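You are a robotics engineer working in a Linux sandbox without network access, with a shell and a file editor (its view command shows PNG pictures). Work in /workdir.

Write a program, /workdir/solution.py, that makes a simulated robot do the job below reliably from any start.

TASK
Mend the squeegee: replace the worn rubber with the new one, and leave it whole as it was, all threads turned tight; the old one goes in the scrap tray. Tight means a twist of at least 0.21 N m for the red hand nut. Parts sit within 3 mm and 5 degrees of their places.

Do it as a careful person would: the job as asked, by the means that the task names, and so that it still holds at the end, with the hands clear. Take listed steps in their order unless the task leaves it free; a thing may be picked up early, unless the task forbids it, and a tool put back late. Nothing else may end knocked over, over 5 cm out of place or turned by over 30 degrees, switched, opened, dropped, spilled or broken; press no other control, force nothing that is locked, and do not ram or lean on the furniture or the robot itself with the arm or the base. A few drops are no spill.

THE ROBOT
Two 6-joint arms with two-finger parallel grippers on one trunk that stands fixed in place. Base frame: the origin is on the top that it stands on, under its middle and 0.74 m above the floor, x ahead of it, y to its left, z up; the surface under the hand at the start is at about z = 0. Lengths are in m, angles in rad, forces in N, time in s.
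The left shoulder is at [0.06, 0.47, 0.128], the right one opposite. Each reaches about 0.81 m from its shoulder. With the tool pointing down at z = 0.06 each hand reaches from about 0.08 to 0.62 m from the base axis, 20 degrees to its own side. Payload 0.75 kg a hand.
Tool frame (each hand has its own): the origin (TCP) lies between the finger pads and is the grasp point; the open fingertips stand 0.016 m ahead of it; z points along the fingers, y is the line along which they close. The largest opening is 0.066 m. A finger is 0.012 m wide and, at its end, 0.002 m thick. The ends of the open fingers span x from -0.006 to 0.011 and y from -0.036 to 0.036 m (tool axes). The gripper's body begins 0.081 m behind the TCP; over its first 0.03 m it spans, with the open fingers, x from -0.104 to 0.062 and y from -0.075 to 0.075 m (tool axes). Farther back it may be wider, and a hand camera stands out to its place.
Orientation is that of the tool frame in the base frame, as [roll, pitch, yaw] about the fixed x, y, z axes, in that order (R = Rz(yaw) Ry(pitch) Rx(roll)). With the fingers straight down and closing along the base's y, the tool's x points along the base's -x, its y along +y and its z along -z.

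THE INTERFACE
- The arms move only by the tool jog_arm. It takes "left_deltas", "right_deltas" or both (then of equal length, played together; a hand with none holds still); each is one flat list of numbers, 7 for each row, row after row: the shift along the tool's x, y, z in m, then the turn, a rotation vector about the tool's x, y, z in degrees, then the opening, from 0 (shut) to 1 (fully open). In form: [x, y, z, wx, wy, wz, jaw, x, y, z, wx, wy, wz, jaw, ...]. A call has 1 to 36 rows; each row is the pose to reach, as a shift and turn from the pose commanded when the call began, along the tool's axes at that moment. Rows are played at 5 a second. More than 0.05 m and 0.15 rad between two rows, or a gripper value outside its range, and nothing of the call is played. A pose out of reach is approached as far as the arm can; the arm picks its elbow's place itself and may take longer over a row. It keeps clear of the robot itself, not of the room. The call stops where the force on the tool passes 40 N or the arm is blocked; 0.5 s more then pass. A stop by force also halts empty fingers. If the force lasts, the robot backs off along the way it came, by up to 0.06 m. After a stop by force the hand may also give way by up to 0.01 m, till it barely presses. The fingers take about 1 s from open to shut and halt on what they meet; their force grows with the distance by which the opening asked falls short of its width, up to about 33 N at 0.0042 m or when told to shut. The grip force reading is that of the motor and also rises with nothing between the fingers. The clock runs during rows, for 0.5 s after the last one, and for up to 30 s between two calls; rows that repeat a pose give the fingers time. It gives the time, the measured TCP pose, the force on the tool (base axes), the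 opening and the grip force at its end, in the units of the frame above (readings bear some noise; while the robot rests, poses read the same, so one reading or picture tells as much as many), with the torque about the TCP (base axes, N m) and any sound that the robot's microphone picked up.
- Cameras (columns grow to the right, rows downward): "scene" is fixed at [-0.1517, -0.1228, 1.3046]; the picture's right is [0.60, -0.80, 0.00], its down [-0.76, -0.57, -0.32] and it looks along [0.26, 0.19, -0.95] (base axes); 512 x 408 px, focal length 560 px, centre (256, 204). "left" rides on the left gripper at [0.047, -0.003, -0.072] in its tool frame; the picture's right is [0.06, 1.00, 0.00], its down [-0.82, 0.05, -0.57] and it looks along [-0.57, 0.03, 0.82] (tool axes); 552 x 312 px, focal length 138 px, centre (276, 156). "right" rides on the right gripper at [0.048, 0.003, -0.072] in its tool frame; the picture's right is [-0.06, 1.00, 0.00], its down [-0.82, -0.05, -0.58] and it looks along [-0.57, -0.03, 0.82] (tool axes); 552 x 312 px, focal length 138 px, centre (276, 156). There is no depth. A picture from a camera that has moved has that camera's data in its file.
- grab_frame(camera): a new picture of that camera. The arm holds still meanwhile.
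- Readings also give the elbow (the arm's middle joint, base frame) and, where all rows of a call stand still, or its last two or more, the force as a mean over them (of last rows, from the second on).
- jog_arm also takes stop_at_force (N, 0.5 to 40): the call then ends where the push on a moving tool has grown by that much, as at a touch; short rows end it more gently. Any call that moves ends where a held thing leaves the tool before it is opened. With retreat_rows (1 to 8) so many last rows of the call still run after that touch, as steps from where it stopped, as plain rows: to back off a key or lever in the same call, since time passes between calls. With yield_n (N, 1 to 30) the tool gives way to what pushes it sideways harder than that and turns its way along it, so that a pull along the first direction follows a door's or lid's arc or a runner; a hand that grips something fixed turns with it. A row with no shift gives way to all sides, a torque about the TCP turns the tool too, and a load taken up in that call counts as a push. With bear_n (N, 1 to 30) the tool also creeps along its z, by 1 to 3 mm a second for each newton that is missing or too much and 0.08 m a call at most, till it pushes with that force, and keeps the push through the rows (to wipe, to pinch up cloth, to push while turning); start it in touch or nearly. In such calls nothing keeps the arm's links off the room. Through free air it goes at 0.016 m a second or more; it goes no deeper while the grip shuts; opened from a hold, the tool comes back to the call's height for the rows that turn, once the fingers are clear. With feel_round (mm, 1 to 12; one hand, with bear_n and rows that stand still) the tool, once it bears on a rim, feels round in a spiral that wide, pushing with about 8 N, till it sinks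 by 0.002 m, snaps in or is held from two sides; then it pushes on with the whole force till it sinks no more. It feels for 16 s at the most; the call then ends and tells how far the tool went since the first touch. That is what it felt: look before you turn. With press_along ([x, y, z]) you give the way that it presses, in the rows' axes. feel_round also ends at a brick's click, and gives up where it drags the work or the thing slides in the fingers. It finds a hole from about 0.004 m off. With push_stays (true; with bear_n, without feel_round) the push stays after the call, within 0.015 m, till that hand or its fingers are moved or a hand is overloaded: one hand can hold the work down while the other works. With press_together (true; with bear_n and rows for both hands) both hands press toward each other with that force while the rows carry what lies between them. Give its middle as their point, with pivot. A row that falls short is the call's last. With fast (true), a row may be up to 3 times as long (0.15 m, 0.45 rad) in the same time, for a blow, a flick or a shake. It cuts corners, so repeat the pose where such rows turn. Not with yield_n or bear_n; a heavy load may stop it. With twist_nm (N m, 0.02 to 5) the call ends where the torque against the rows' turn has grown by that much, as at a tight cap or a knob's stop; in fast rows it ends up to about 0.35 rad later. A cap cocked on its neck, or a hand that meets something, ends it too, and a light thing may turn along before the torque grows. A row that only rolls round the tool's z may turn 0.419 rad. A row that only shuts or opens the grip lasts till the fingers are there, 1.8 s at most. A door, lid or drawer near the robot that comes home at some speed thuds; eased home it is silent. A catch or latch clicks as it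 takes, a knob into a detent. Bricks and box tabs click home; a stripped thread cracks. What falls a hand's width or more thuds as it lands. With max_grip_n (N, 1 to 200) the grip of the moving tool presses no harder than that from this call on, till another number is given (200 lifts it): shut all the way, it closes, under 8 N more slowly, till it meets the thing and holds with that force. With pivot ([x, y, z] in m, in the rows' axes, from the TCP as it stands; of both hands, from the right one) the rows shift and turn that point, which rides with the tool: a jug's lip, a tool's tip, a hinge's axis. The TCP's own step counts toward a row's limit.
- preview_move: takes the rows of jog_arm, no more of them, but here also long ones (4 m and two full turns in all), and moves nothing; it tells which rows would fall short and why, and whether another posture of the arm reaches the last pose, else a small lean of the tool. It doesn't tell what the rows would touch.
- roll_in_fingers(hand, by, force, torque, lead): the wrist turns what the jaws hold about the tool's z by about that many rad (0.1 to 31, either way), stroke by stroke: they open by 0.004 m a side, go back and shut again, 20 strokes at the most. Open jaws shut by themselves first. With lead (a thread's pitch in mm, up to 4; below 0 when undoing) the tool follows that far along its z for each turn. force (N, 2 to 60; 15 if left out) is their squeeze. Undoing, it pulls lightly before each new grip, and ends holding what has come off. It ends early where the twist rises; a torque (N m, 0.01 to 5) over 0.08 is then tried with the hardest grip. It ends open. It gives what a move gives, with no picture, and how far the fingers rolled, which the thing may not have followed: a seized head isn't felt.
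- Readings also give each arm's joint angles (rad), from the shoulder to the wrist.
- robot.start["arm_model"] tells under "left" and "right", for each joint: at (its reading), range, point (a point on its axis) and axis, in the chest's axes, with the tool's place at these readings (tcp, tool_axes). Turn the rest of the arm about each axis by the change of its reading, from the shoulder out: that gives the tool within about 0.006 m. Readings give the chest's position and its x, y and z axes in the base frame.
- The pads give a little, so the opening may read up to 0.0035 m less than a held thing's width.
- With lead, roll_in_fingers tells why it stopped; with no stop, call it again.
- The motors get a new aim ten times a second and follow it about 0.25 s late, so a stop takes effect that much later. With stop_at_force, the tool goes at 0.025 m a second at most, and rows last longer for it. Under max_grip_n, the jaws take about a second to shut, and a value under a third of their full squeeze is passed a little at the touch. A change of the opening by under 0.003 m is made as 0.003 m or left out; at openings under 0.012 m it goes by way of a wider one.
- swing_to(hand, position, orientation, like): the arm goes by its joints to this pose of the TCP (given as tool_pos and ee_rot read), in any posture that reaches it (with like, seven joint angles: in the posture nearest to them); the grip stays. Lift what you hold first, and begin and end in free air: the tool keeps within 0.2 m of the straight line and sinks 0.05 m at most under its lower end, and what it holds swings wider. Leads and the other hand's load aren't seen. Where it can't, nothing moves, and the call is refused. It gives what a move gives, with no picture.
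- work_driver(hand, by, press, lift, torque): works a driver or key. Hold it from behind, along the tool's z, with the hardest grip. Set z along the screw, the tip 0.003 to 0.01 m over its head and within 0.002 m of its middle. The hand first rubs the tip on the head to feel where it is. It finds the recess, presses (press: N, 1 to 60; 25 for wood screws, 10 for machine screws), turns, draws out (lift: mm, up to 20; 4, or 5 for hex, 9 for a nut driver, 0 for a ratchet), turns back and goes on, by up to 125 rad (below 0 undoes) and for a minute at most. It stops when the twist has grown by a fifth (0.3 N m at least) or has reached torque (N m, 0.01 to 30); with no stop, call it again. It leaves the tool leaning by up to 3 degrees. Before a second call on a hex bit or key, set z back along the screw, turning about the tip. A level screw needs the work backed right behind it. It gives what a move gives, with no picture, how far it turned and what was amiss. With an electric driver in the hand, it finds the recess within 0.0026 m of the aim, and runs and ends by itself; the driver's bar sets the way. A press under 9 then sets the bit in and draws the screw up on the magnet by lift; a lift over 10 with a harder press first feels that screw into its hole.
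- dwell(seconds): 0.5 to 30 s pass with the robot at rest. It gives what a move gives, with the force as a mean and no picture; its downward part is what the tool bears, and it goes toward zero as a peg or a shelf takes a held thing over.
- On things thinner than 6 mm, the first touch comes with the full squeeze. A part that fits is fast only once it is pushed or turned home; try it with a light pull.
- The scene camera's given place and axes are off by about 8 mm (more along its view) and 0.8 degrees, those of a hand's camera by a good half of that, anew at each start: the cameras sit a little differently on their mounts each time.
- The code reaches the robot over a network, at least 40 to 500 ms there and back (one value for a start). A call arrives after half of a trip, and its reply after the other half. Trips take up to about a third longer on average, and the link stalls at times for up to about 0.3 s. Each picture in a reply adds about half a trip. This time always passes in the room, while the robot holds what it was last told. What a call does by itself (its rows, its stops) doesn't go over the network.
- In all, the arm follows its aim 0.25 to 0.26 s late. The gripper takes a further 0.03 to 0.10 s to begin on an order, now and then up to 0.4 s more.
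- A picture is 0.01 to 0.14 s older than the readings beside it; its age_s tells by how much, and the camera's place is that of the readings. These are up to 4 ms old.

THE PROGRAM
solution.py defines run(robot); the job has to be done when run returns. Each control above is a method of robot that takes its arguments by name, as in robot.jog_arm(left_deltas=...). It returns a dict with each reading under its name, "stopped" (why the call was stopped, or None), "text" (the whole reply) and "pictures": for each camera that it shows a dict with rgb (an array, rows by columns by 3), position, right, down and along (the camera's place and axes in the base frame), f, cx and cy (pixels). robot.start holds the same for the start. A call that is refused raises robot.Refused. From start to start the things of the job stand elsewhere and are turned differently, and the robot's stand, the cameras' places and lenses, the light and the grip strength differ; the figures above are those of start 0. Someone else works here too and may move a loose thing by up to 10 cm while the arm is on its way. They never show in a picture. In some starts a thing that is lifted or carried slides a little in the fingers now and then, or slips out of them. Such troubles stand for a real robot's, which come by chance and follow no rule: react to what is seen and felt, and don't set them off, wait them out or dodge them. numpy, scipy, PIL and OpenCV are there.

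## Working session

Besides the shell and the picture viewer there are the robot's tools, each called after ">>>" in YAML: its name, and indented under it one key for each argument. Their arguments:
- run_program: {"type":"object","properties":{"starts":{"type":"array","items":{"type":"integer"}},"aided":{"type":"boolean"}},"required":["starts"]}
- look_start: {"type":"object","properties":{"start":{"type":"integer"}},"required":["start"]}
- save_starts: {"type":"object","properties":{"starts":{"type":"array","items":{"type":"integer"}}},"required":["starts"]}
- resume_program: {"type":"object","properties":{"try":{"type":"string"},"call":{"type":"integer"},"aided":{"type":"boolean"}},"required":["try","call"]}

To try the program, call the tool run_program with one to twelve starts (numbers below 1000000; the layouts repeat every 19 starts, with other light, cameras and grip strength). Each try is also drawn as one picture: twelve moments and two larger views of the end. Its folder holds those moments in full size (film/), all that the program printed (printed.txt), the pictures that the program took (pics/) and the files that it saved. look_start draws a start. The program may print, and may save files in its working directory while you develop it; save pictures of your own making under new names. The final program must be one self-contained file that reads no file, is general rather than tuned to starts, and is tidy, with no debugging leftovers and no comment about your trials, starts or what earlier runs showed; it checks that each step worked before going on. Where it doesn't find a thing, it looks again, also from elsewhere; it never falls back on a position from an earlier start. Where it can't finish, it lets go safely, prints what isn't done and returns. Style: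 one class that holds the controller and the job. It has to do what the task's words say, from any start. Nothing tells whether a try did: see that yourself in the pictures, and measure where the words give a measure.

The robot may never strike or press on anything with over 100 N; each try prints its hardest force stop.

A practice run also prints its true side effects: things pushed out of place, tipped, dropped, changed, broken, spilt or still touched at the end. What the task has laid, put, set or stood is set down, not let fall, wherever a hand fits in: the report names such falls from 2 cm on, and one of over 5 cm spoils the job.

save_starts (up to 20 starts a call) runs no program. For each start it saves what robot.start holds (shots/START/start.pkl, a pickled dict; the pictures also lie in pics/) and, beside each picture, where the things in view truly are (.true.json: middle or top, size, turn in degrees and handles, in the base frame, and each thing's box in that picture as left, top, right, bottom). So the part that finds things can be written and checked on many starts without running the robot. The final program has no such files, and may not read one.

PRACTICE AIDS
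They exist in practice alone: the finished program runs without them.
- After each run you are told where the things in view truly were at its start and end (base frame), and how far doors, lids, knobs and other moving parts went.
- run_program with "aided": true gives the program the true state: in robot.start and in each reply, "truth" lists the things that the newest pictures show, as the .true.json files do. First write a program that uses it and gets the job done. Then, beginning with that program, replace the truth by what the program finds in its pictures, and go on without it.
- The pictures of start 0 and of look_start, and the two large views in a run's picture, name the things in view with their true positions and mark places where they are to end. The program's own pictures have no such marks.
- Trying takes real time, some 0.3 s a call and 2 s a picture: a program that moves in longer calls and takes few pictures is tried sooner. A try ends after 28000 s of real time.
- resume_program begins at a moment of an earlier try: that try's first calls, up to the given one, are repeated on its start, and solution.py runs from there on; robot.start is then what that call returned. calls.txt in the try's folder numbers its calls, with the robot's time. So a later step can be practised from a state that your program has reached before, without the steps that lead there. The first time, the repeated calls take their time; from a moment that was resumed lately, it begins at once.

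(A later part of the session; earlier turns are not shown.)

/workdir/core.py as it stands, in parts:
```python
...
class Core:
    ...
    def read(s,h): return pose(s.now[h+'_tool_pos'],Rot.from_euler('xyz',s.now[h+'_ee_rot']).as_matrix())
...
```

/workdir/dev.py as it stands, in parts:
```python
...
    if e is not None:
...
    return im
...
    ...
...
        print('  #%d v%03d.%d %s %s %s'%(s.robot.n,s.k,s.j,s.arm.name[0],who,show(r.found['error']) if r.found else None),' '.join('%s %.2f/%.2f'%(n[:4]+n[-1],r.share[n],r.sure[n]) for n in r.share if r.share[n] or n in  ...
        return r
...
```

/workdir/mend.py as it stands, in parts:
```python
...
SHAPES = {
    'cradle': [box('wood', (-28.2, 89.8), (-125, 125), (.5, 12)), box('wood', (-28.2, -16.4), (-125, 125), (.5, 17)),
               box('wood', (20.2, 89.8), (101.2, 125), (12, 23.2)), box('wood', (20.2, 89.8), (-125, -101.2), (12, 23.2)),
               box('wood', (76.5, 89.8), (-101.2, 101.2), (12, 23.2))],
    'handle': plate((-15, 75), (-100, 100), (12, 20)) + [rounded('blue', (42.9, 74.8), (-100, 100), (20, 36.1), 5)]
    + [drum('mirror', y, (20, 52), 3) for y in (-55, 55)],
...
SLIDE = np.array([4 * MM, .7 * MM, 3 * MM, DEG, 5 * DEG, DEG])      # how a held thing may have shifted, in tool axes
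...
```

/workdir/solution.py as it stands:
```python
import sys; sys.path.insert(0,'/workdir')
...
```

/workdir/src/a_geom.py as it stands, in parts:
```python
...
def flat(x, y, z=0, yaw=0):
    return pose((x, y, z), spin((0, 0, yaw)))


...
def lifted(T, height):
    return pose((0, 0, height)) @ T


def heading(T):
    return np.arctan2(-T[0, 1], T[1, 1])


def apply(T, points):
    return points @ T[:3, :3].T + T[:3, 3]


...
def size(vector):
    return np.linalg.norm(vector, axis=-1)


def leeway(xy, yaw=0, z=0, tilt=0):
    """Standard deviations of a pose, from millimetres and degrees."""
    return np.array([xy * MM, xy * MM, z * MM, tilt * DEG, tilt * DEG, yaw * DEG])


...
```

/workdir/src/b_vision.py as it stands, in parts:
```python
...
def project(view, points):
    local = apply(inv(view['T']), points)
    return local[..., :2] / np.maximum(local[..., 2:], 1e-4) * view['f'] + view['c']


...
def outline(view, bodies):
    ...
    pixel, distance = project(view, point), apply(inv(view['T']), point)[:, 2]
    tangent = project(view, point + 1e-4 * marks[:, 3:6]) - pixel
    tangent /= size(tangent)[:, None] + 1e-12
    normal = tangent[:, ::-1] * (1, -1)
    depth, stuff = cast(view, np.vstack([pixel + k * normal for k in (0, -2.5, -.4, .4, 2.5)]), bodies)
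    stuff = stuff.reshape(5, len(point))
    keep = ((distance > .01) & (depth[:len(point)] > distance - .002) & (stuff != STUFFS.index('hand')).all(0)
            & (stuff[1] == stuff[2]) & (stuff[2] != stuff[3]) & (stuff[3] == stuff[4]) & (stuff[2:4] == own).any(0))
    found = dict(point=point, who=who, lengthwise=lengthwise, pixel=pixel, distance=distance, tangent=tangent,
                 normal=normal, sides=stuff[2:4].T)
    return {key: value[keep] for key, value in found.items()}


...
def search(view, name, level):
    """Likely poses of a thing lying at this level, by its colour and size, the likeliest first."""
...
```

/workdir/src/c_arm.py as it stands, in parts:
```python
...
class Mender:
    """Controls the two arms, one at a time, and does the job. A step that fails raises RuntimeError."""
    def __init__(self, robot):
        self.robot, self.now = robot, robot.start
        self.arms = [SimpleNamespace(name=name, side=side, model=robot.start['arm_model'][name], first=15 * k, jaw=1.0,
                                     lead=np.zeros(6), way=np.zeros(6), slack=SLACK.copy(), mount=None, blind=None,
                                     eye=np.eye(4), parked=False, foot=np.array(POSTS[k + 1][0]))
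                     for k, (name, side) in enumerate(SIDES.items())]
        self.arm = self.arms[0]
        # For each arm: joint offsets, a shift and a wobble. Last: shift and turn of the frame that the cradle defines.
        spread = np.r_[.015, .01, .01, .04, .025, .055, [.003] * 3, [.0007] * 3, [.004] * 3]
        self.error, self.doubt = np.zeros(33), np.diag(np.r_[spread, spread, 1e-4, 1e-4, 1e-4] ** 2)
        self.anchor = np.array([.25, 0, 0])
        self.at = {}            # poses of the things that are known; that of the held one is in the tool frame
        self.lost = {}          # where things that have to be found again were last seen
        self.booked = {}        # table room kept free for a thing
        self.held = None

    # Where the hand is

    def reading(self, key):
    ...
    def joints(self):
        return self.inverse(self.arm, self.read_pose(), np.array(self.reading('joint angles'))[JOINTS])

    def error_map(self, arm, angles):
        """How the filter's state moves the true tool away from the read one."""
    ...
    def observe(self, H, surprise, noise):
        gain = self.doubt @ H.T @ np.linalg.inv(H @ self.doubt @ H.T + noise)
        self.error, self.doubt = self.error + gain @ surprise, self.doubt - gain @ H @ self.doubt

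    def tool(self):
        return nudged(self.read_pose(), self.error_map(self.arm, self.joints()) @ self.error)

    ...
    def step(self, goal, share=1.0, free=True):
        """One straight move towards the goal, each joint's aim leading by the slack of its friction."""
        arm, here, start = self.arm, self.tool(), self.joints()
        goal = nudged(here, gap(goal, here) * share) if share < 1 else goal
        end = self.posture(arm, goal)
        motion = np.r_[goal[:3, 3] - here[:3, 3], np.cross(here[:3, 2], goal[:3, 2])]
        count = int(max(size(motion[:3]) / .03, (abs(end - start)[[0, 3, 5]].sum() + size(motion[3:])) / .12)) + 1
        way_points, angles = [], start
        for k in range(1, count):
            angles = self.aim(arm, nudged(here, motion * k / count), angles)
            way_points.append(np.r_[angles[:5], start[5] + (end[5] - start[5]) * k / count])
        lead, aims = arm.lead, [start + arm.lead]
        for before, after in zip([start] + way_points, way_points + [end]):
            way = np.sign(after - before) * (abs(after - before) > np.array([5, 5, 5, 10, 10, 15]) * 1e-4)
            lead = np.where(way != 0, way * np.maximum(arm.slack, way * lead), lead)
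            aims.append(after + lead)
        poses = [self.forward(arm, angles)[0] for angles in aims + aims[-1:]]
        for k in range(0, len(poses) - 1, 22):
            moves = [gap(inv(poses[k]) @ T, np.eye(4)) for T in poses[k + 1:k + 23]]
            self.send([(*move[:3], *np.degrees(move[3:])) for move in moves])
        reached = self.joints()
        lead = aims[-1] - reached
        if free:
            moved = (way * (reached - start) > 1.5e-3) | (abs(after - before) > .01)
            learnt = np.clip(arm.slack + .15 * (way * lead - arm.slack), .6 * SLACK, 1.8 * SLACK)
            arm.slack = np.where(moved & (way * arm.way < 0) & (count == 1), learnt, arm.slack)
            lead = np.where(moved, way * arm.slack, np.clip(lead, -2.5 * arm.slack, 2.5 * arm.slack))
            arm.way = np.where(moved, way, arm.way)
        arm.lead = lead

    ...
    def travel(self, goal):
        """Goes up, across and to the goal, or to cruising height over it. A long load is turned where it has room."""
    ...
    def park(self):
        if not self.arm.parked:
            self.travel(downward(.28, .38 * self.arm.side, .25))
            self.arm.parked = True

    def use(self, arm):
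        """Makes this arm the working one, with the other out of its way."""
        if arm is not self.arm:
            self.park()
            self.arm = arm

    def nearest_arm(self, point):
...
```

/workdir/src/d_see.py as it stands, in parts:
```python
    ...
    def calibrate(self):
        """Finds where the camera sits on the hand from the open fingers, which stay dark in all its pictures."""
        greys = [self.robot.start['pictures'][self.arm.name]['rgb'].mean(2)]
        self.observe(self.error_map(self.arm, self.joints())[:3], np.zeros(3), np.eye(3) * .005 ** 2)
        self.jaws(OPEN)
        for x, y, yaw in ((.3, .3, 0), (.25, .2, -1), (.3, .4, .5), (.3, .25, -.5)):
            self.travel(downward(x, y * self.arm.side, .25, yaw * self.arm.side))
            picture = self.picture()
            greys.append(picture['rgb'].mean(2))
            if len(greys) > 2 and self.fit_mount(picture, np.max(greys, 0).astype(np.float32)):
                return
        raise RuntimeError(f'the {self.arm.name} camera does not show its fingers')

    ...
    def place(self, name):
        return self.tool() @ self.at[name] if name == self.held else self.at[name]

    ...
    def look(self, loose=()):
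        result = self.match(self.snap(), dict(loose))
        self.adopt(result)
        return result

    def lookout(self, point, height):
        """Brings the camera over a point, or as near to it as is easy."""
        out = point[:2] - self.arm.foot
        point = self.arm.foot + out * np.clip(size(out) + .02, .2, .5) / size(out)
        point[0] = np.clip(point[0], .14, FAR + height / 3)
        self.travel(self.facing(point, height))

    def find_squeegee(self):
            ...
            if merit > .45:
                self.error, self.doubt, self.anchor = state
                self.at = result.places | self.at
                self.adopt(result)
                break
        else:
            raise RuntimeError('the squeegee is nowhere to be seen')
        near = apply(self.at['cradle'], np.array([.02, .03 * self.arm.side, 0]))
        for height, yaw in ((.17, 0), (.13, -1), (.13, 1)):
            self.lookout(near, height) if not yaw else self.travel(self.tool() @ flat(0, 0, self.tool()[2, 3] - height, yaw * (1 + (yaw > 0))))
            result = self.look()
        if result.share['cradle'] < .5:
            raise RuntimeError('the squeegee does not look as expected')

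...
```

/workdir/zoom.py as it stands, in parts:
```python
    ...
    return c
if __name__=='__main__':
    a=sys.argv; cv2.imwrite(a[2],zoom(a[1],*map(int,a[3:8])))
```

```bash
            self.screw(name)
        self.rise()
        result = self.look({name: leeway(1.5, 1, 1.5, 1)})
        if result.share[name] < .4 or not self.on_studs(name) or self.height(name) > .002:
            self.lost[name] = self.at.pop(name)
            raise RuntimeError(f'the {name} does not sit in its place')

    def let_go(self):
        """Gets the hand free and clear, setting down what it holds."""
        if self.held:
            name = self.held
            spot = self.free_spot(name, [self.arm])
            goal = min((T @ inv(self.at[name]) for T in self.likes(name, spot)), key=lambda T: self.strain(self.arm, T))
            self.travel(goal)
            self.sink(goal, depth=.01, stride=.003)
            self.release()
            self.lost[name] = self.at.pop(name)
        elif self.arm.jaw == 0:
            self.jaws(min(OPEN, self.reading('width') + .012))
        self.rise()

    def persist(self, step, *names):
        """Does a step, and begins it anew when it goes wrong. Tells whether it got done."""
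        for _ in range(6):
            try:
                self.let_go()
                step(*names)
                return True
            except (RuntimeError, self.robot.Refused) as trouble:
                print(f'{step.__name__.replace("_", " ")} {" ".join(names)}: {trouble}')
        return False

    def withdraw(self):
        self.park()

    def mend(self):
        steps = [(self.survey,), *[(self.take_off, name) for name in (*NUTS, 'clamp bar')], (self.scrap, 'worn rubber'),
                 *[(self.put_on, name) for name in ('new rubber', 'clamp bar', *NUTS)]]
        while steps and self.persist(*steps[0]):
            steps.pop(0)
        self.persist(self.withdraw)
        undone = [' '.join([step.__name__.replace('_', ' '), *names]) for step, *names in steps]
        print('Not done: ' + ', '.join(undone) + '.' if undone else 'The squeegee is mended.')


def run(robot):
    Mender(robot).mend()
E
cat > ../build.sh <<'E'
#!/bin/bash
# build.sh [final]
cd /workdir && cat src/a_geom.py src/b_vision.py src/c_arm.py src/d_see.py src/e_job.py > mend.py
if [ "$1" = final ]; then cp mend.py solution.py; else printf "import sys; sys.path.insert(0,'/workdir')\nfrom dev import run\n" > solution.py; fi
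python3 -c "import mend"
E
chmod +x ../build.sh; cat > ../dev.py <<'E'
import pickle, time, traceback, sys, os
import mend
from mend import *
np.set_printoptions(suppress=True,linewidth=200,precision=1)
TRUE={'new rubber':'new rubber','worn rubber':'worn rubber','clamp bar':'clamp bar','left nut':'red hand nut','right nut':'red hand nut','tray':'scrap tray','handle':'squeegee handle'}
def draw(view,e,sc=2):
    im=cv2.resize(view['rgb'].clip(0,255).astype(np.uint8)[:,:,::-1],None,fx=sc,fy=sc,interpolation=cv2.INTER_CUBIC)
    if e is not None:
        for u,g in zip(e['pixel'],e['good']): cv2.circle(im,tuple(((u*sc-.5)*8).astype(int)),10,(0,255,0) if g else (255,0,255),-1,cv2.LINE_AA,3)
    return im
def show(g): return '%s %s'%((g[:3]*1000).round(1),np.degrees(g[3:]).round(1))
class Proxy:
    def __init__(s,r): s.r=r; s.start=r.start; s.Refused=r.Refused; s.n=0; s.truth=None
    def jog_arm(s,**k):
        s.n+=1; o=s.r.jog_arm(**k)
        if o['stopped']: print('  #%d STOP'%s.n,o['stopped'][:110])
        for l in o['text'].split('\n'):
            if 'sound' in l or 'heard' in l or 'microph' in l: print('  #%d'%s.n,l)
        return o
    def grab_frame(s,**k):
        s.n+=1; o=s.r.grab_frame(**k); s.truth=o.get('truth'); return o
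class Dev(Mender):
    def __init__(s,robot):
        super().__init__(Proxy(robot)); s.k=0; s.log=[]
    def state(s): return {k:v for k,v in s.__dict__.items() if k not in('robot','log')}
    def snap(s):
        v=super().snap(); s.k+=1; s.j=0; s.view=v
        st=s.state(); st['now']={k:x for k,x in st['now'].items() if k not in('pictures','truth')}; st['view']=dict(v,rgb=v['rgb'].astype(np.uint8),blind=None); st['truth']=s.robot.truth; st['n']=s.robot.n
        st['arms']=[SimpleNamespace(**dict(a.__dict__,blind=None if a.blind is None else np.packbits(a.blind>.5))) for a in s.arms]; st['arm']=s.arms.index(s.arm); st['chest']=s.robot.start['chest position']
        pickle.dump(st,open('s%03d.pkl'%s.k,'wb'))
        return v
    def match(s,view,loose,guesses=()):
        r=super().match(view,loose,guesses); s.j+=1
        who=sys._getframe(1).f_code.co_name; who=sys._getframe(2).f_code.co_name if who=='look' else who
        print('  #%d v%03d.%d %s %s %s'%(s.robot.n,s.k,s.j,s.arm.name[0],who,show(r.found['error']) if r.found else None),' '.join('%s %.2f/%.2f'%(n[:4]+n[-1],r.share[n],r.sure[n]) for n in r.share if r.share[n] or n in loose))
        return r
    def fit_mount(s,*a):
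        r=super().fit_mount(*a); print('mount',r,(s.arm.mount[:3,3]*1000)); return r
    def sink(s,goal,*a,**k):
        r=super().sink(goal,*a,**k); print('  #%d sink left %.1f'%(s.robot.n,r*1000),show(gap(s.tool(),goal)),s.reading('ft_force')); return r
    def tighten(s,drag):
        n=s.robot.n; r=super().tighten(drag); print('  #%d TIGHTEN drag %.2f twist %.2f last %.2f steps %d'%(s.robot.n,drag,r,s.reading('moment')[2]-drag,s.robot.n-n)); return r
    def see_nut(s,nut):
        r=super().see_nut(nut); print('    height %.1f'%(r*1000),s.reading('moment')[2]); return r
    def plan(s,name,goal):
        a,g=super().plan(name,goal); print('  plan',name,a and (a.name,np.degrees(heading(g)).round(),np.degrees(np.arcsin(g[2,0])).round())); return a,g
    def find(s,name,*a):
        super().find(name,*a); s.tell(name)
    def tell(s,name):
        if name not in s.at: return
        T=s.place(name); c=apply(T,BOUNDS[name].mean(0)); tr=[t for t in s.robot.truth or [] if t['name']==TRUE[name] and 'centre' in t]
        t=min(tr,key=lambda t:size(c-t['centre'])) if tr else None
        print('  AT',name,c*1000,np.degrees(heading(T)).round(),t and ('true',t['centre'],t['yaw'],t['tilt']))
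    def persist(s,step,*names):
        def wrapped(*n):
            print('#%d t=%.0f STEP'%(s.robot.n,s.now['t']),step.__name__,*n)
            try: step(*n)
            except Exception as e:
                print('  #%d t=%.0f FAIL'%(s.robot.n,s.now['t']),[f.name for f in traceback.extract_tb(e.__traceback__)][1:]); raise
            for x in n: s.tell(x)
        wrapped.__name__='TROUBLE '+step.__name__
        return super().persist(wrapped,*names)
def run(robot):
    out=sys.stdout; f=open('dev.txt','w',buffering=1); sys.stdout=f
    try: Dev(robot).mend()
    finally:
        sys.stdout=out; f.close()
        for l in open('dev.txt'):
            if l.startswith(('TROUBLE','Not done','The sq')) or 'TIGHTEN' in l: print(l.strip()[:150])
E
cd .. && ./build.sh
```

```text
(no output)
```

>>> run_program:
  starts: [0]
  aided: true

```text
start 0: the program ran to its end; ended at 342 s after 194 calls; force stops 1, the hardest at 40 N; side effects: none; picture: runs/015_start0/film.png
truly, at the start (base frame, m): new rubber middle [0.221, -0.138, 0.005], turned -168.0 degrees; clamp bar middle [0.23, 0.1, 0.035], turned -90.0 degrees; red hand nut middle [0.23, 0.155, 0.049], turned -90.0 degrees; red hand nut middle [0.23, 0.045, 0.049], turned -90.0 degrees; worn rubber middle [0.218, 0.1, 0.025], turned -90.0 degrees; scrap tray top [0.238, 0.424, 0.004], turned -93.0 degrees; squeegee handle middle [0.26, 0.1, 0.032], turned -90.0 degrees; scrap tray middle [0.238, 0.424, 0.015], turned -93.0 degrees; leaflet middle [0.571, 0.057, 0.133], turned -86.0 degrees
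truly, at the end (base frame, m): new rubber middle [0.221, -0.138, 0.005], turned -168.0 degrees; clamp bar middle [0.23, 0.1, 0.035], turned -90.0 degrees; red hand nut middle [0.23, 0.155, 0.049], turned -90.0 degrees; red hand nut middle [0.23, 0.045, 0.049], turned -90.0 degrees; worn rubber middle [0.218, 0.1, 0.025], turned -90.0 degrees; scrap tray top [0.238, 0.424, 0.004], turned -93.0 degrees; scrap tray middle [0.238, 0.424, 0.015], turned -93.0 degrees; squeegee handle middle [0.26, 0.1, 0.032], turned -90.0 degrees; yellow ink tub middle [0.65, -0.49, 0.04], turned -110.0 degrees; blue ink tub middle [0.68, -0.36, 0.04], turned -78.0 degrees; leaflet middle [0.571, 0.057, 0.133], turned -86.0 degrees
/workdir/mend.py:636: RuntimeWarning: invalid value encountered in scalar divide
  result.sure[name] = min(good[part].sum() / (part.sum() + 2) for part in (lengthwise, ~lengthwise))
/workdir/mend.py:636: RuntimeWarning: divide by zero encountered in scalar divide
  result.sure[name] = min(good[part].sum() / (part.sum() + 2) for part in (lengthwise, ~lengthwise))
TROUBLE survey : stopped in row 10 (left hand): the force on the tool passed its limit at 40 N (the readings are from after the stop) (hand on the oth
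TROUBLE survey : stopped in row 14 (left hand): the arm was blocked (hand on the other arm); the commanded pose is now the measured one
TROUBLE survey : the new rubber is nowhere to be seen
TROUBLE survey : row 1 steps farther than a row can; nothing moved
TROUBLE survey : row 1 steps farther than a row can; nothing moved
TROUBLE survey : row 1 steps farther than a row can; nothing moved
Not done: survey, take off left nut, take off right nut, take off clamp bar, scrap worn rubber, put on new rubber, put on clamp bar, put on left nut,
```

```bash
cd /workdir && cut -c1-170 runs/015_start0/dev.txt | grep -vE "identify" | head -50
```

```text
#0 t=0 STEP survey
mount True [ 49.3  -3.6 -84.6]
  #7 v001.1 l find_squeegee [-11.2  -3.3  -0.8] [ 0.7 -2.5 -0.8] crade 0.94/-0.67 hande 0.95/-0.57 wornr 0.91/-0.55 clamr 0.89/-0.58 leftt 0.88/-0.71 right 0.83/-0.67
  #7 v001.2 l find_squeegee [-1.2 -1.2 -0.8] [ 0.2 -0.1 -0.7] crade 0.20/-0.20 hande 0.83/-0.62 wornr 0.03/0.00 right 0.06/0.00
  #9 v002.1 l find_squeegee [-3.7 -1.5 -1.2] [ 0.1 -0.5 -0.3] crade 0.95/-0.60 hande 0.93/-0.58 wornr 0.92/-0.53 clamr 0.90/-0.51 leftt 0.93/-0.68 right 0.89/-0.73
  #10 STOP stopped in row 10 (left hand): the force on the tool passed its limit at 40 N (the readings are from after the
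  #10 t=14 FAIL ['survey', 'find_squeegee', 'travel', 'step', 'send']
TROUBLE survey : stopped in row 10 (left hand): the force on the tool passed its limit at 40 N (the readings are from after the stop) (hand on the other arm); the command
#10 t=14 STEP survey
mount True [ 49.3  -3.6 -84.6]
  #17 v003.1 l find_squeegee [-0.3  0.8 -0.1] [ 0.1 -0.3  0.1] crade 0.95/-0.66 hande 0.94/-0.57 wornr 0.92/-0.55 clamr 0.90/-0.57 leftt 0.88/-0.73 right 0.87/-0.72
  #17 v003.2 l find_squeegee [-0.2 -0.  -0.3] [ 0.1 -0.1  0.1] crade 0.48/0.00 hande 0.20/0.00 wornr 0.17/0.00 clamr 0.21/-0.60 leftt 0.23/-0.33 right 0.16/0.00
  #19 v004.1 l find_squeegee [-0.2  0.2 -0.1] [ 0. -0.  0.] crade 0.95/-0.65 hande 0.93/-0.57 wornr 0.92/-0.56 clamr 0.90/-0.57 leftt 0.88/-0.73 right 0.88/-0.72
  #21 v005.1 l find_squeegee [-2.6 -0.3 -1. ] [-0.1 -0.4 -0.4] crade 0.97/-0.75 hande 0.79/-0.59 wornr 0.95/-0.56 clamr 0.96/-0.59 leftt 0.93/-0.71 right 0.93/-0.74
  #22 STOP stopped in row 14 (left hand): the arm was blocked (hand on the other arm); the commanded pose is now the meas
  #22 t=34 FAIL ['survey', 'find_squeegee', 'travel', 'step', 'send']
TROUBLE survey : stopped in row 14 (left hand): the arm was blocked (hand on the other arm); the commanded pose is now the measured one
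#22 t=34 STEP survey
mount True [ 49.3  -3.6 -84.6]
  #29 v006.1 l find_squeegee [ 0.1  0.4 -0. ] [ 0.1 -0.   0.1] crade 0.96/-0.66 hande 0.95/-0.58 wornr 0.92/-0.56 clamr 0.90/-0.57 leftt 0.88/-0.73 right 0.87/-0.73
  #29 v006.2 l find_squeegee [ 0.2 -0.4 -0.5] [-0.  -0.1  0.1] crade 0.53/0.00 hande 0.21/-0.00 wornr 0.24/0.00 clamr 0.20/-0.59 leftt 0.21/0.00 right 0.22/0.00
  #31 v007.1 l find_squeegee [-0.1  0.2  0.1] [-0. -0.  0.] crade 0.95/-0.66 hande 0.93/-0.57 wornr 0.92/-0.56 clamr 0.90/-0.57 leftt 0.88/-0.76 right 0.88/-0.72
  #33 v008.1 l find_squeegee [-1.1 -0.4 -0.3] [-0.2 -0.  -0.2] crade 0.97/-0.75 hande 0.81/-0.59 wornr 0.93/-0.45 clamr 0.96/-0.59 leftt 0.93/-0.71 right 0.91/-0.73
  #35 v009.1 l find_squeegee [-0.9  0.8 -0.3] [ 0.2 -0.  -0.2] crade 0.97/-0.62 hande 0.87/-0.63 wornr 0.83/-0.59 clamr 0.94/-0.58 leftt 0.71/-1.00 right 0.85/-0.77
mount True [ 46.7  -0.9 -68.5]
  #43 v010.1 r find_squeegee [-0.1  2.3 -4.7] [-0.6  1.1 -1.2] crade 0.95/-0.70 hande 0.74/-0.57 wornr 0.77/-0.62 clamr 0.78/-0.61 leftt 0.79/-0.71 right 0.85/-0.75
  #43 v010.2 r find_squeegee [-0.1  0.4 -0.1] [ 0.1  0.1 -0.3] crade 0.08/0.00 hande 0.03/0.00 wornr 0.14/0.00 leftt 0.42/-0.73
  #45 v011.1 r find_squeegee [ 4.2 -1.3 -1.6] [-0.3  1.  -0.4] crade 0.95/-0.68 hande 0.79/-0.55 wornr 0.85/-0.57 clamr 0.89/-0.56 leftt 0.89/-0.78 right 0.83/-0.73
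  #47 v012.1 r find_squeegee [ 1.1 -0.4 -0.2] [-0.1  0.1 -0.2] crade 0.83/-0.72 hande 0.80/-0.51 wornr 0.89/-0.56 clamr 0.81/-0.52 leftt 0.78/-0.78 right 0.88/-0.74
  #49 v013.1 r find_squeegee [0.9 0.1 0.3] [-0. -0. -0.] crade 0.95/-0.66 hande 0.57/-0.57 wornr 0.79/-0.55 clamr 0.71/-1.25 leftt 0.90/-0.76 right 0.90/-0.73
  #70 t=120 FAIL ['survey', 'find', 'find']
TROUBLE survey : the new rubber is nowhere to be seen
#70 t=120 STEP survey
mount True [ 49.2  -3.6 -84.6]
  #77 v024.1 l find_squeegee [ 0.3  0.  -0.2] [-0.  -0.1  0.2] crade 0.65/-0.58 hande 0.80/0.00 wornr 0.88/-0.54 clamr 0.71/-0.00 right 0.23/-0.33
  #77 v024.2 l find_squeegee [ 0.2 -0.2  0.1] [-0. -0.  0.] crade 0.28/0.00 hande 0.12/0.00 wornr 0.16/-0.54 clamr 0.07/0.00 leftt 0.07/0.00 right 0.30/-0.72
  #77 v024.3 l find_squeegee [-0.2  1.8 -0.6] [0.3 0.  0.1] crade 0.95/-0.58 hande 0.82/-0.54 wornr 0.91/-0.54 clamr 0.90/-0.56 right 0.89/-0.76
  #77 v024.4 l find_squeegee [ 0.1  0.6 -0.1] [ 0.1 -0.  -0. ] crade 0.38/0.00 hande 0.19/-0.00 wornr 0.09/0.00 clamr 0.20/-0.08 right 0.24/0.00
  #79 v025.1 l find_squeegee [-0.1 -0.   0.2] [-0.1 -0.  -0. ] crade 0.95/-0.62 hande 0.85/-0.57 wornr 0.91/-0.51 clamr 0.92/-0.56 leftt 0.92/-0.68 right 0.82/-0.77
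  #81 v026.1 l find_squeegee [-0.3 -0.5  0. ] [-0.2  0.1 -0.1] crade 0.96/-0.72 hande 0.67/-0.59 wornr 0.92/-0.56 clamr 0.89/-0.80 leftt 0.92/-0.72 right 0.92/-0.74
  #83 v027.1 l find_squeegee [-0.5 -0.2  0. ] [ 0.   0.1 -0.1] crade 0.95/-0.61 hande 0.94/-0.10 wornr 0.93/-0.55 clamr 0.92/-0.60 leftt 0.92/-0.69 right 0.88/-0.75
mount True [ 46.7  -0.6 -68.5]
  #91 v028.1 r find_squeegee [-0.3 -0.1  0.2] [-0.   0.2  0.1] crade 0.94/-0.70 hande 0.74/-0.57 wornr 0.82/-0.62 clamr 0.71/-0.62 leftt 0.73/-0.79 right 0.88/-0.78
  #91 v028.2 r find_squeegee [ 0.   0.  -0.1] [ 0. -0.  0.] crade 0.46/-0.00 hande 0.13/-0.00 wornr 0.18/-0.00 clamr 0.20/-0.46 leftt 0.19/-0.35 right 0.16/0.00
  #93 v029.1 r find_squeegee [ 0.2  0.1 -0.3] [-0.   0.   0.1] crade 0.95/-0.68 hande 0.85/-0.54 wornr 0.83/-0.57 clamr 0.80/-0.56 leftt 0.89/-0.76 right 0.88/-0.73
  #95 v030.1 r find_squeegee [ 0.2 -0.4 -0.7] [-0.1  0.1 -0.1] crade 0.88/-0.72 hande 0.90/-0.51 wornr 0.91/-0.56 clamr 0.85/-0.52 leftt 0.73/-0.79 right 0.89/-0.73
  #97 v031.1 r find_squeegee [0.6 0.3 0.3] [ 0.  -0.1  0. ] crade 0.95/-0.66 hande 0.56/-0.58 wornr 0.81/-0.57 clamr 0.71/-1.11 leftt 0.89/-0.86 right 0.92/-0.74
  #111 t=195 FAIL ['survey', 'find', 'find', 'lookout', 'travel', 'step', 'send', 'jog_arm', 'call', '_answer']
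TROUBLE survey : row 1 steps farther than a row can; nothing moved
#111 t=195 STEP survey
```

```bash
cd /workdir && python3 - <<'E'
def sub(f,a,b):
    s=open(f).read(); assert s.count(a)==1,(f,a,s.count(a)); open(f,'w').write(s.replace(a,b))
sub('src/b_vision.py',"lengthwise=lengthwise, pixel","lengthwise=lengthwise > 0, pixel")
sub('src/d_see.py',"        self.observe(self.error_map(self.arm, self.joints())[:3], np.zeros(3), np.eye(3) * .005 ** 2)\n","")
sub('src/c_arm.py',"        self.arm = self.arms[0]\n","")
sub('src/c_arm.py',"        self.held = None\n","""        self.held = None
        for self.arm in self.arms:
            self.observe(self.error_map(self.arm, self.joints())[:3], np.zeros(3), np.eye(3) * .005 ** 2)
""")
sub('src/c_arm.py',"size(motion[:3]) / .03, (abs(end - start)[[0, 3, 5]].sum() + size(motion[3:])) / .12)","size(motion[:3]) / .027, (abs(end - start)[[0, 3, 5]].sum() + size(motion[3:])) / .1)")
sub('src/c_arm.py',"""        if arm is not self.arm:
            self.park()
            self.arm = arm
""","""        for self.arm in self.arms:
            if self.arm is not arm:
                self.park()
        self.arm = arm
""")
sub('src/d_see.py',"""        for height, yaw in ((.17, 0), (.13, -1), (.13, 1)):
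            self.lookout(near, height) if not yaw else self.travel(self.tool() @ flat(0, 0, self.tool()[2, 3] - height, yaw * (1 + (yaw > 0))))
            result = self.look()
""","""        self.lookout(near, .17)
        self.look()
        over = lifted(self.tool(), -.04)
        for roll in (-1, 1):
            self.travel(over @ flat(0, 0, 0, roll))
            result = self.look()
""")
E
cat > sub.py <<'E'
def sub(f,a,b):
    f='/workdir/src/'+{'a':'a_geom','b':'b_vision','c':'c_arm','d':'d_see','e':'e_job'}[f]+'.py' if len(f)==1 else f
    s=open(f).read(); assert s.count(a)==1,(f,a,s.count(a)); open(f,'w').write(s.replace(a,b))
def between(f,a,b,new):
    f='/workdir/src/'+{'a':'a_geom','b':'b_vision','c':'c_arm','d':'d_see','e':'e_job'}[f]+'.py' if len(f)==1 else f
    s=open(f).read(); assert s.count(a)==1,(f,a,s.count(a)); i=s.index(a); j=s.index(b,i+1) if b else len(s); open(f,'w').write(s[:i]+new+s[j:])
E
./build.sh
```

```text
(no output)
```

>>> run_program:
  starts: [0]
  aided: true

```text
start 0: the program ran to its end; ended at 1121 s after 674 calls; force stops 0; side effects: none; picture: runs/016_start0/film.png
truly, at the start (base frame, m): new rubber middle [0.221, -0.138, 0.005], turned -168.0 degrees; clamp bar middle [0.23, 0.1, 0.035], turned -90.0 degrees; red hand nut middle [0.23, 0.155, 0.049], turned -90.0 degrees; red hand nut middle [0.23, 0.045, 0.049], turned -90.0 degrees; worn rubber middle [0.218, 0.1, 0.025], turned -90.0 degrees; scrap tray top [0.238, 0.424, 0.004], turned -93.0 degrees; squeegee handle middle [0.26, 0.1, 0.032], turned -90.0 degrees; scrap tray middle [0.238, 0.424, 0.015], turned -93.0 degrees; leaflet middle [0.571, 0.057, 0.133], turned -86.0 degrees
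truly, at the end (base frame, m): new rubber middle [0.271, -0.179, 0.005], turned -91.0 degrees; clamp bar middle [0.12, 0.152, 0.006], turned -90.0 degrees; red hand nut middle [0.34, 0.271, 0.008], turned -116.0 degrees; red hand nut middle [0.159, -0.065, 0.008], turned -122.0 degrees; worn rubber middle [0.239, 0.429, 0.009], turned -93.0 degrees; scrap tray top [0.239, 0.424, 0.004], turned -93.0 degrees; scrap tray middle [0.239, 0.424, 0.015], turned -93.0 degrees; squeegee handle middle [0.259, 0.101, 0.032], turned -90.0 degrees; yellow ink tub middle [0.65, -0.49, 0.04], turned -110.0 degrees; blue ink tub middle [0.68, -0.36, 0.04], turned -78.0 degrees; leaflet middle [0.571, 0.057, 0.133], turned -86.0 degrees
TROUBLE survey : the tray is nowhere to be seen
TROUBLE put on new rubber: the new rubber cannot be made out in the fingers
TROUBLE put on new rubber: the new rubber cannot be made out in the fingers
TROUBLE put on new rubber: the new rubber cannot be made out in the fingers
TROUBLE put on new rubber: the new rubber cannot be made out in the fingers
TROUBLE put on new rubber: the new rubber cannot be made out in the fingers
TROUBLE put on new rubber: the new rubber cannot be made out in the fingers
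Not done: put on new rubber, put on clamp bar, put on left nut, put on right nut.
```

```bash
cd /workdir && cat > replay.py <<'E'
import sys,glob; sys.path.insert(0,'/workdir')
from dev import *
def load(run,k):
    d=glob.glob('/workdir/runs/%s*'%run)[0] if '/' not in run else run
    st=pickle.load(open('%s/s%03d.pkl'%(d,k),'rb')); m=Mender.__new__(Mender); m.__dict__.update(st)
    for a in m.arms:
        if a.blind is not None: a.blind=np.unpackbits(a.blind).reshape(312,552).astype(np.float32)
    m.arm=m.arms[m.arm]; m.robot=SimpleNamespace(start={'chest position':st['chest']})
    m.view=dict(m.view,rgb=m.view['rgb'].astype(np.float32),blind=m.arm.blind); m.snap=lambda:m.view
    return m
def sheet(ims,out,cols=2,labels=None):
    ims=list(ims)
    for i,l in zip(ims,labels or []): cv2.putText(i,l,(4,i.shape[0]-6),0,.55,(255,0,255),1,cv2.LINE_AA)
    while len(ims)%cols: ims.append(ims[0]*0)
    cv2.imwrite(out,np.vstack([np.hstack(ims[i:i+cols]) for i in range(0,len(ims),cols)]))
if __name__=='__main__':
    ims=[];labels=[]; sc=float(sys.argv[1]); cols=int(sys.argv[2])
    for a in sys.argv[3:]:
        run,k,*name=a.split(':'); m=load(run,int(k)); g={}
        if name and name[0]=='raw': ims.append(draw(m.view,None,sc)); labels.append(a); continue
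        if name:
            n=[x for x in SHAPES if x.startswith(name[0])][0]; c=search(m.view,n,0); print(n,[(T[:2,3]*1000,np.degrees(heading(T)).round()) for T in c]); g={n:c[0]} if c else {}
        r=m.match(m.view,({m.held:SLIDE} if m.held else {})|{n:leeway(4,3) for n in g},g); print(a,m.n,{n:(round(float(r.share[n]),2),round(float(r.sure[n]),2)) for n in r.share if r.share[n]})
        ims.append(draw(m.view,r.found,sc)); labels.append(a)
    sheet(ims,'/workdir/tmp/v.png',cols,labels)
E
grep -nE "identify|STEP|AT |plan" runs/016_start0/dev.txt | sed -E 's/(crade|hande|wornr|clamr|leftt|right) [0-9.\/]+//g' | cut -c1-140 | head -32; grep -m4 -A3 "check_grasp.*new" runs/016_start0/dev.txt | tail -3;  grep  "check_grasp" runs/016_start0/dev.txt | sed -n 9,10p
```

```text
1:#0 t=0 STEP survey
18:  #33 v010.1 r identify [ 0.9 -0.3  0.8] [0.1 0.1 0. ] new r 0.53/0.00
19:  #33 v010.2 r identify [ 0.6 -0.3  0.8] [0.1 0.1 0. ] new r 0.53/0.00
20:  #33 v010.3 r identify [ 1.3 -0.2 -0.2] [-0.1 -0.  -0. ] new r 0.28/0.09
21:  #33 v010.4 r identify [-0.6 -0.5 -0.4] [-0.1 -0.1 -0. ] new r 0.31/0.12
22:  #35 v011.1 r identify [ 0.6 -0.2  1.6] [0.1 0.1 0. ]  new r 0.80/0.62
23:  #35 v011.2 r identify [ 0.6 -0.2  1.7] [0.1 0.2 0. ]  new r 0.95/0.93
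24:  AT new rubber [ 201.1 -135.8    4.5] -78.0 ('true', [0.221, -0.138, 0.005], -168.0, 0)
25:  #38 v012.1 l identify [-0.9  1.3 -0.6] [ 0.3 -0.2 -0.1]      trayy 0.14/0.08
26:  #38 v012.2 l identify [-0.8  1.2 -0.6] [ 0.2 -0.1 -0.1]      trayy 0.14/0.12
27:  #40 v013.1 l identify [-0.2  1.2 -0.4] [ 0.4 -0.2  0.1]      trayy 0.22/0.18
28:  #40 v013.2 l identify [-0.1  1.3 -0.4] [ 0.4 -0.1  0.1]      trayy 0.38/0.10
29:  #40 v013.3 l identify [-0.1  1.1 -0.5] [ 0.3 -0.2  0.1]      trayy 0.17/0.15
30:  #42 v014.1 l identify [ 0.4  1.  -0. ] [ 0.2 -0.2  0.1]      trayy 0.24/0.13
31:  #44 v015.1 l identify [-1.7  2.8 -0.6] [ 0.7 -0.3  0.1]     new r 0.87/0.80 trayy 0.21/0.21
32:  #46 v016.1 l identify [-0.2  0.   0.5] [-0.2 -0.1 -0. ]       new r 0.92/0.83 trayy 0.24/0.18
33:  #48 v017.1 l identify [-0.2  0.4  0.7] [-0.2 -0.1  0.4]      new r 0.91/0.85 trayy 0.00/0.00
34:  #51 v018.1 r identify [-0.4 -0.2  0.8] [-0.1  0.1 -0. ]       new r 0.96/0.91 trayy 0.37/0.20
35:  #53 v019.1 r identify [-0.1 -1.1  0.1] [-0.2  0.1 -0. ]       new r 0.96/0.93 trayy 0.22/0.00
36:  #53 v019.2 r identify [-0.1 -1.2  0.1] [-0.2  0.1 -0.1]       new r 0.95/0.89 trayy 0.53/0.24
37:  #55 v020.1 r identify [-0.2 -0.3  1.2] [0.1 0.1 0.1]   new r 0.97/0.93 trayy 0.18/0.03
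40:#57 t=111 STEP survey
55:  #88 v030.1 r identify [ 0.8 -0.6  0.3] [-0.  -0.1 -0.1]       new r 0.98/0.96
56:  AT new rubber [ 201.6 -134.3    4.5] -78.0 ('true', [0.221, -0.138, 0.005], -168.0, 0)
57:  #91 v031.1 l identify [-0.3  1.1 -0.6] [ 0.3 -0.1 -0. ]      trayy 0.15/0.14
58:  #91 v031.2 l identify [-0.2  0.9 -0.6] [ 0.2 -0.1 -0. ]      trayy 0.14/0.12
59:  #93 v032.1 l identify [ 0.6  1.  -0.3] [ 0.3 -0.2  0.1]      trayy 0.22/0.16
60:  #93 v032.2 l identify [ 0.7  1.1 -0.3] [ 0.3 -0.1  0.1]      trayy 0.33/0.00
61:  #93 v032.3 l identify [ 0.7  1.  -0.4] [ 0.3 -0.2  0.1]      trayy 0.18/0.14
62:  #95 v033.1 l identify [ 0.4  0.8 -0.3] [ 0.2 -0.1  0.1]      trayy 0.25/0.09
63:  #97 v034.1 l identify [-0.9  1.2 -0.8] [ 0.8 -0.2  0.1]       new r 0.87/0.80 trayy 0.28/0.28
64:  #99 v035.1 l identify [0.5 0.8 0.6] [-0.1 -0.2  0.1]       new r 0.92/0.83 trayy 0.32/0.19
  #291 v081.1 l check_grasp [-1.4 -0.4 -0.1] [-0.1 -0.1 -0.2] crade 0.96/0.95 hande 0.35/0.06 wornr 0.94/0.92 clamr 0.93/0.91 right 0.83/0.82 new r 0.87/0.71 trayy 0.00/0.00
  #297 sink left -0.6 [ 0.2 -2.  -0.6] [-0.2  0.  -0.2] [-2.7, 10.7, 9.4]
  AT clamp bar [100.3 158.    6. ] -0.0 ('true', [0.118, 0.154, 0.013], -90.0, 0)
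  #377 v096.1 r check_grasp [ 1.3  0.3 -1.1] [-0.  -0.3 -0.1] crade 0.92/0.75 hande 0.51/0.50 clamr 0.93/0.80 right 0.67/0.64 trayy 0.00/0.00 new r 0.79/0.47
  #385 v097.1 r check_grasp [-0.1  0.  -0.1] [ 0.  -0.2  0. ] crade 0.92/0.80 hande 0.52/0.51 clamr 0.87/0.82 right 0.72/0.57 trayy 0.00/0.00 new r 0.76/0.45
```

```bash
cd /workdir && python3 replay.py 1.5 2 016:13:tray 016:14:tray 016:91 016:96 016:97 016:98
```

```text
tray [(array([258., 390.]), np.float64(145.0)), (array([-54., -39.]), np.float64(135.0)), (array([198., 267.]), np.float64(165.0))]
016:13:tray 40 {'cradle': (0.92, 0.89), 'handle': (0.76, 0.33), 'worn rubber': (0.89, 0.75), 'clamp bar': (0.8, 0.0), 'left nut': (0.89, 0.88), 'tray': (0.22, 0.18)}
tray [(array([-60., -36.]), np.float64(135.0))]
016:14:tray 42 {'cradle': (0.94, 0.94), 'handle': (0.88, 0.71), 'worn rubber': (0.88, 0.71), 'clamp bar': (0.85, 0.75), 'left nut': (0.89, 0.88), 'tray': (0.24, 0.13)}
016:91 348 {'cradle': (0.95, 0.93), 'handle': (0.71, 0.68), 'left nut': (0.54, 0.5), 'right nut': (0.88, 0.88), 'tray': (0.6, 0.54)}
016:96 377 {'cradle': (0.92, 0.75), 'handle': (0.51, 0.5), 'clamp bar': (0.93, 0.8), 'right nut': (0.67, 0.64), 'new rubber': (0.79, 0.47)}
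016:97 385 {'cradle': (0.92, 0.8), 'handle': (0.52, 0.51), 'clamp bar': (0.87, 0.82), 'right nut': (0.72, 0.57), 'new rubber': (0.76, 0.45)}
016:98 408 {'cradle': (0.9, 0.88), 'handle': (0.75, 0.25), 'clamp bar': (0.73, 0.67), 'left nut': (0.46, 0.43), 'right nut': (0.9, 0.89)}
```

View /workdir/tmp/v.png

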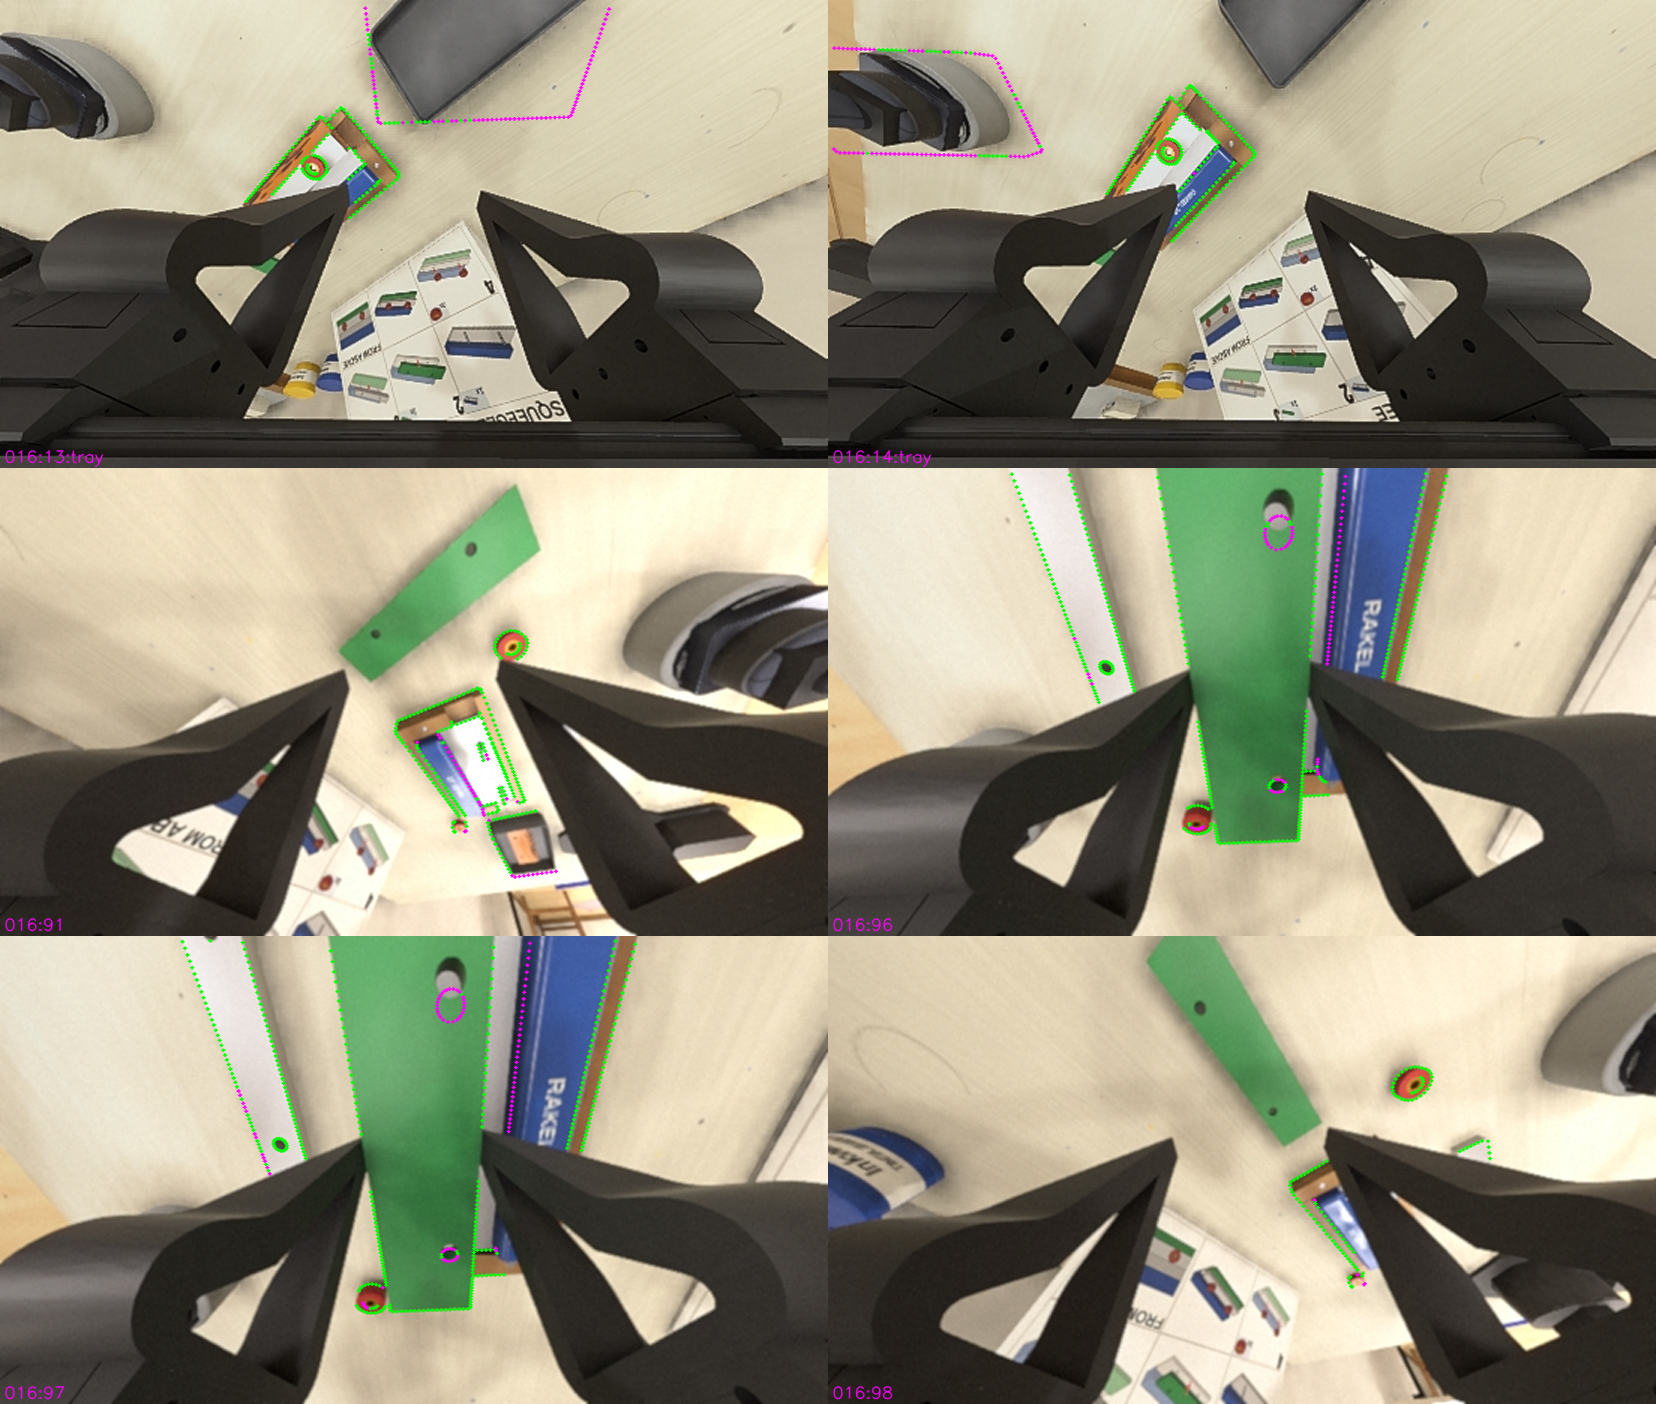

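```bash
cd /workdir && python3 - <<'E'
from replay import *
ims=[]
for k in (92,93,94,95,96,97):
    m=load('016',k); r=m.match(m.view,{m.held:SLIDE/100} if m.held else {})
    T=m.place('new rubber'); print(k,(inv(m.tool())@T)[:3,3]*1000,r.share['new rubber'],r.sure['new rubber'])
    us=project(m.view,apply(T,np.array([[0,.055,.009],[0,-.055,.009]]))); u=us[us[:,1].argmin()].astype(int); u=np.maximum(u,30)
    c=(slice((u[1]-30)*4,(u[1]+30)*4),slice((u[0]-30)*4,(u[0]+30)*4))
    ims.append(np.vstack([draw(m.view,None,4)[c],draw(m.view,r.found,4)[c]]))
cv2.imwrite('tmp/v.png',np.hstack(ims))
E
```

```text
92 [-16.5  11.3  89. ] 0.9794871794871794 0.96
93 [-1.8 12.8 36.6] 0.9270833333333334 0.7352941176470589
94 [ 2.3 12.3 15.1] 0.8374384236453202 0.6
95 [ 1.6  9.  15. ] 0.5274725274725275 0.48175182481751827
96 [ 1.3 10.9 14.6] 0.6179775280898876 0.556390977443609
97 [-4.7 11.9 17.1] 0.7696629213483146 0.45
```

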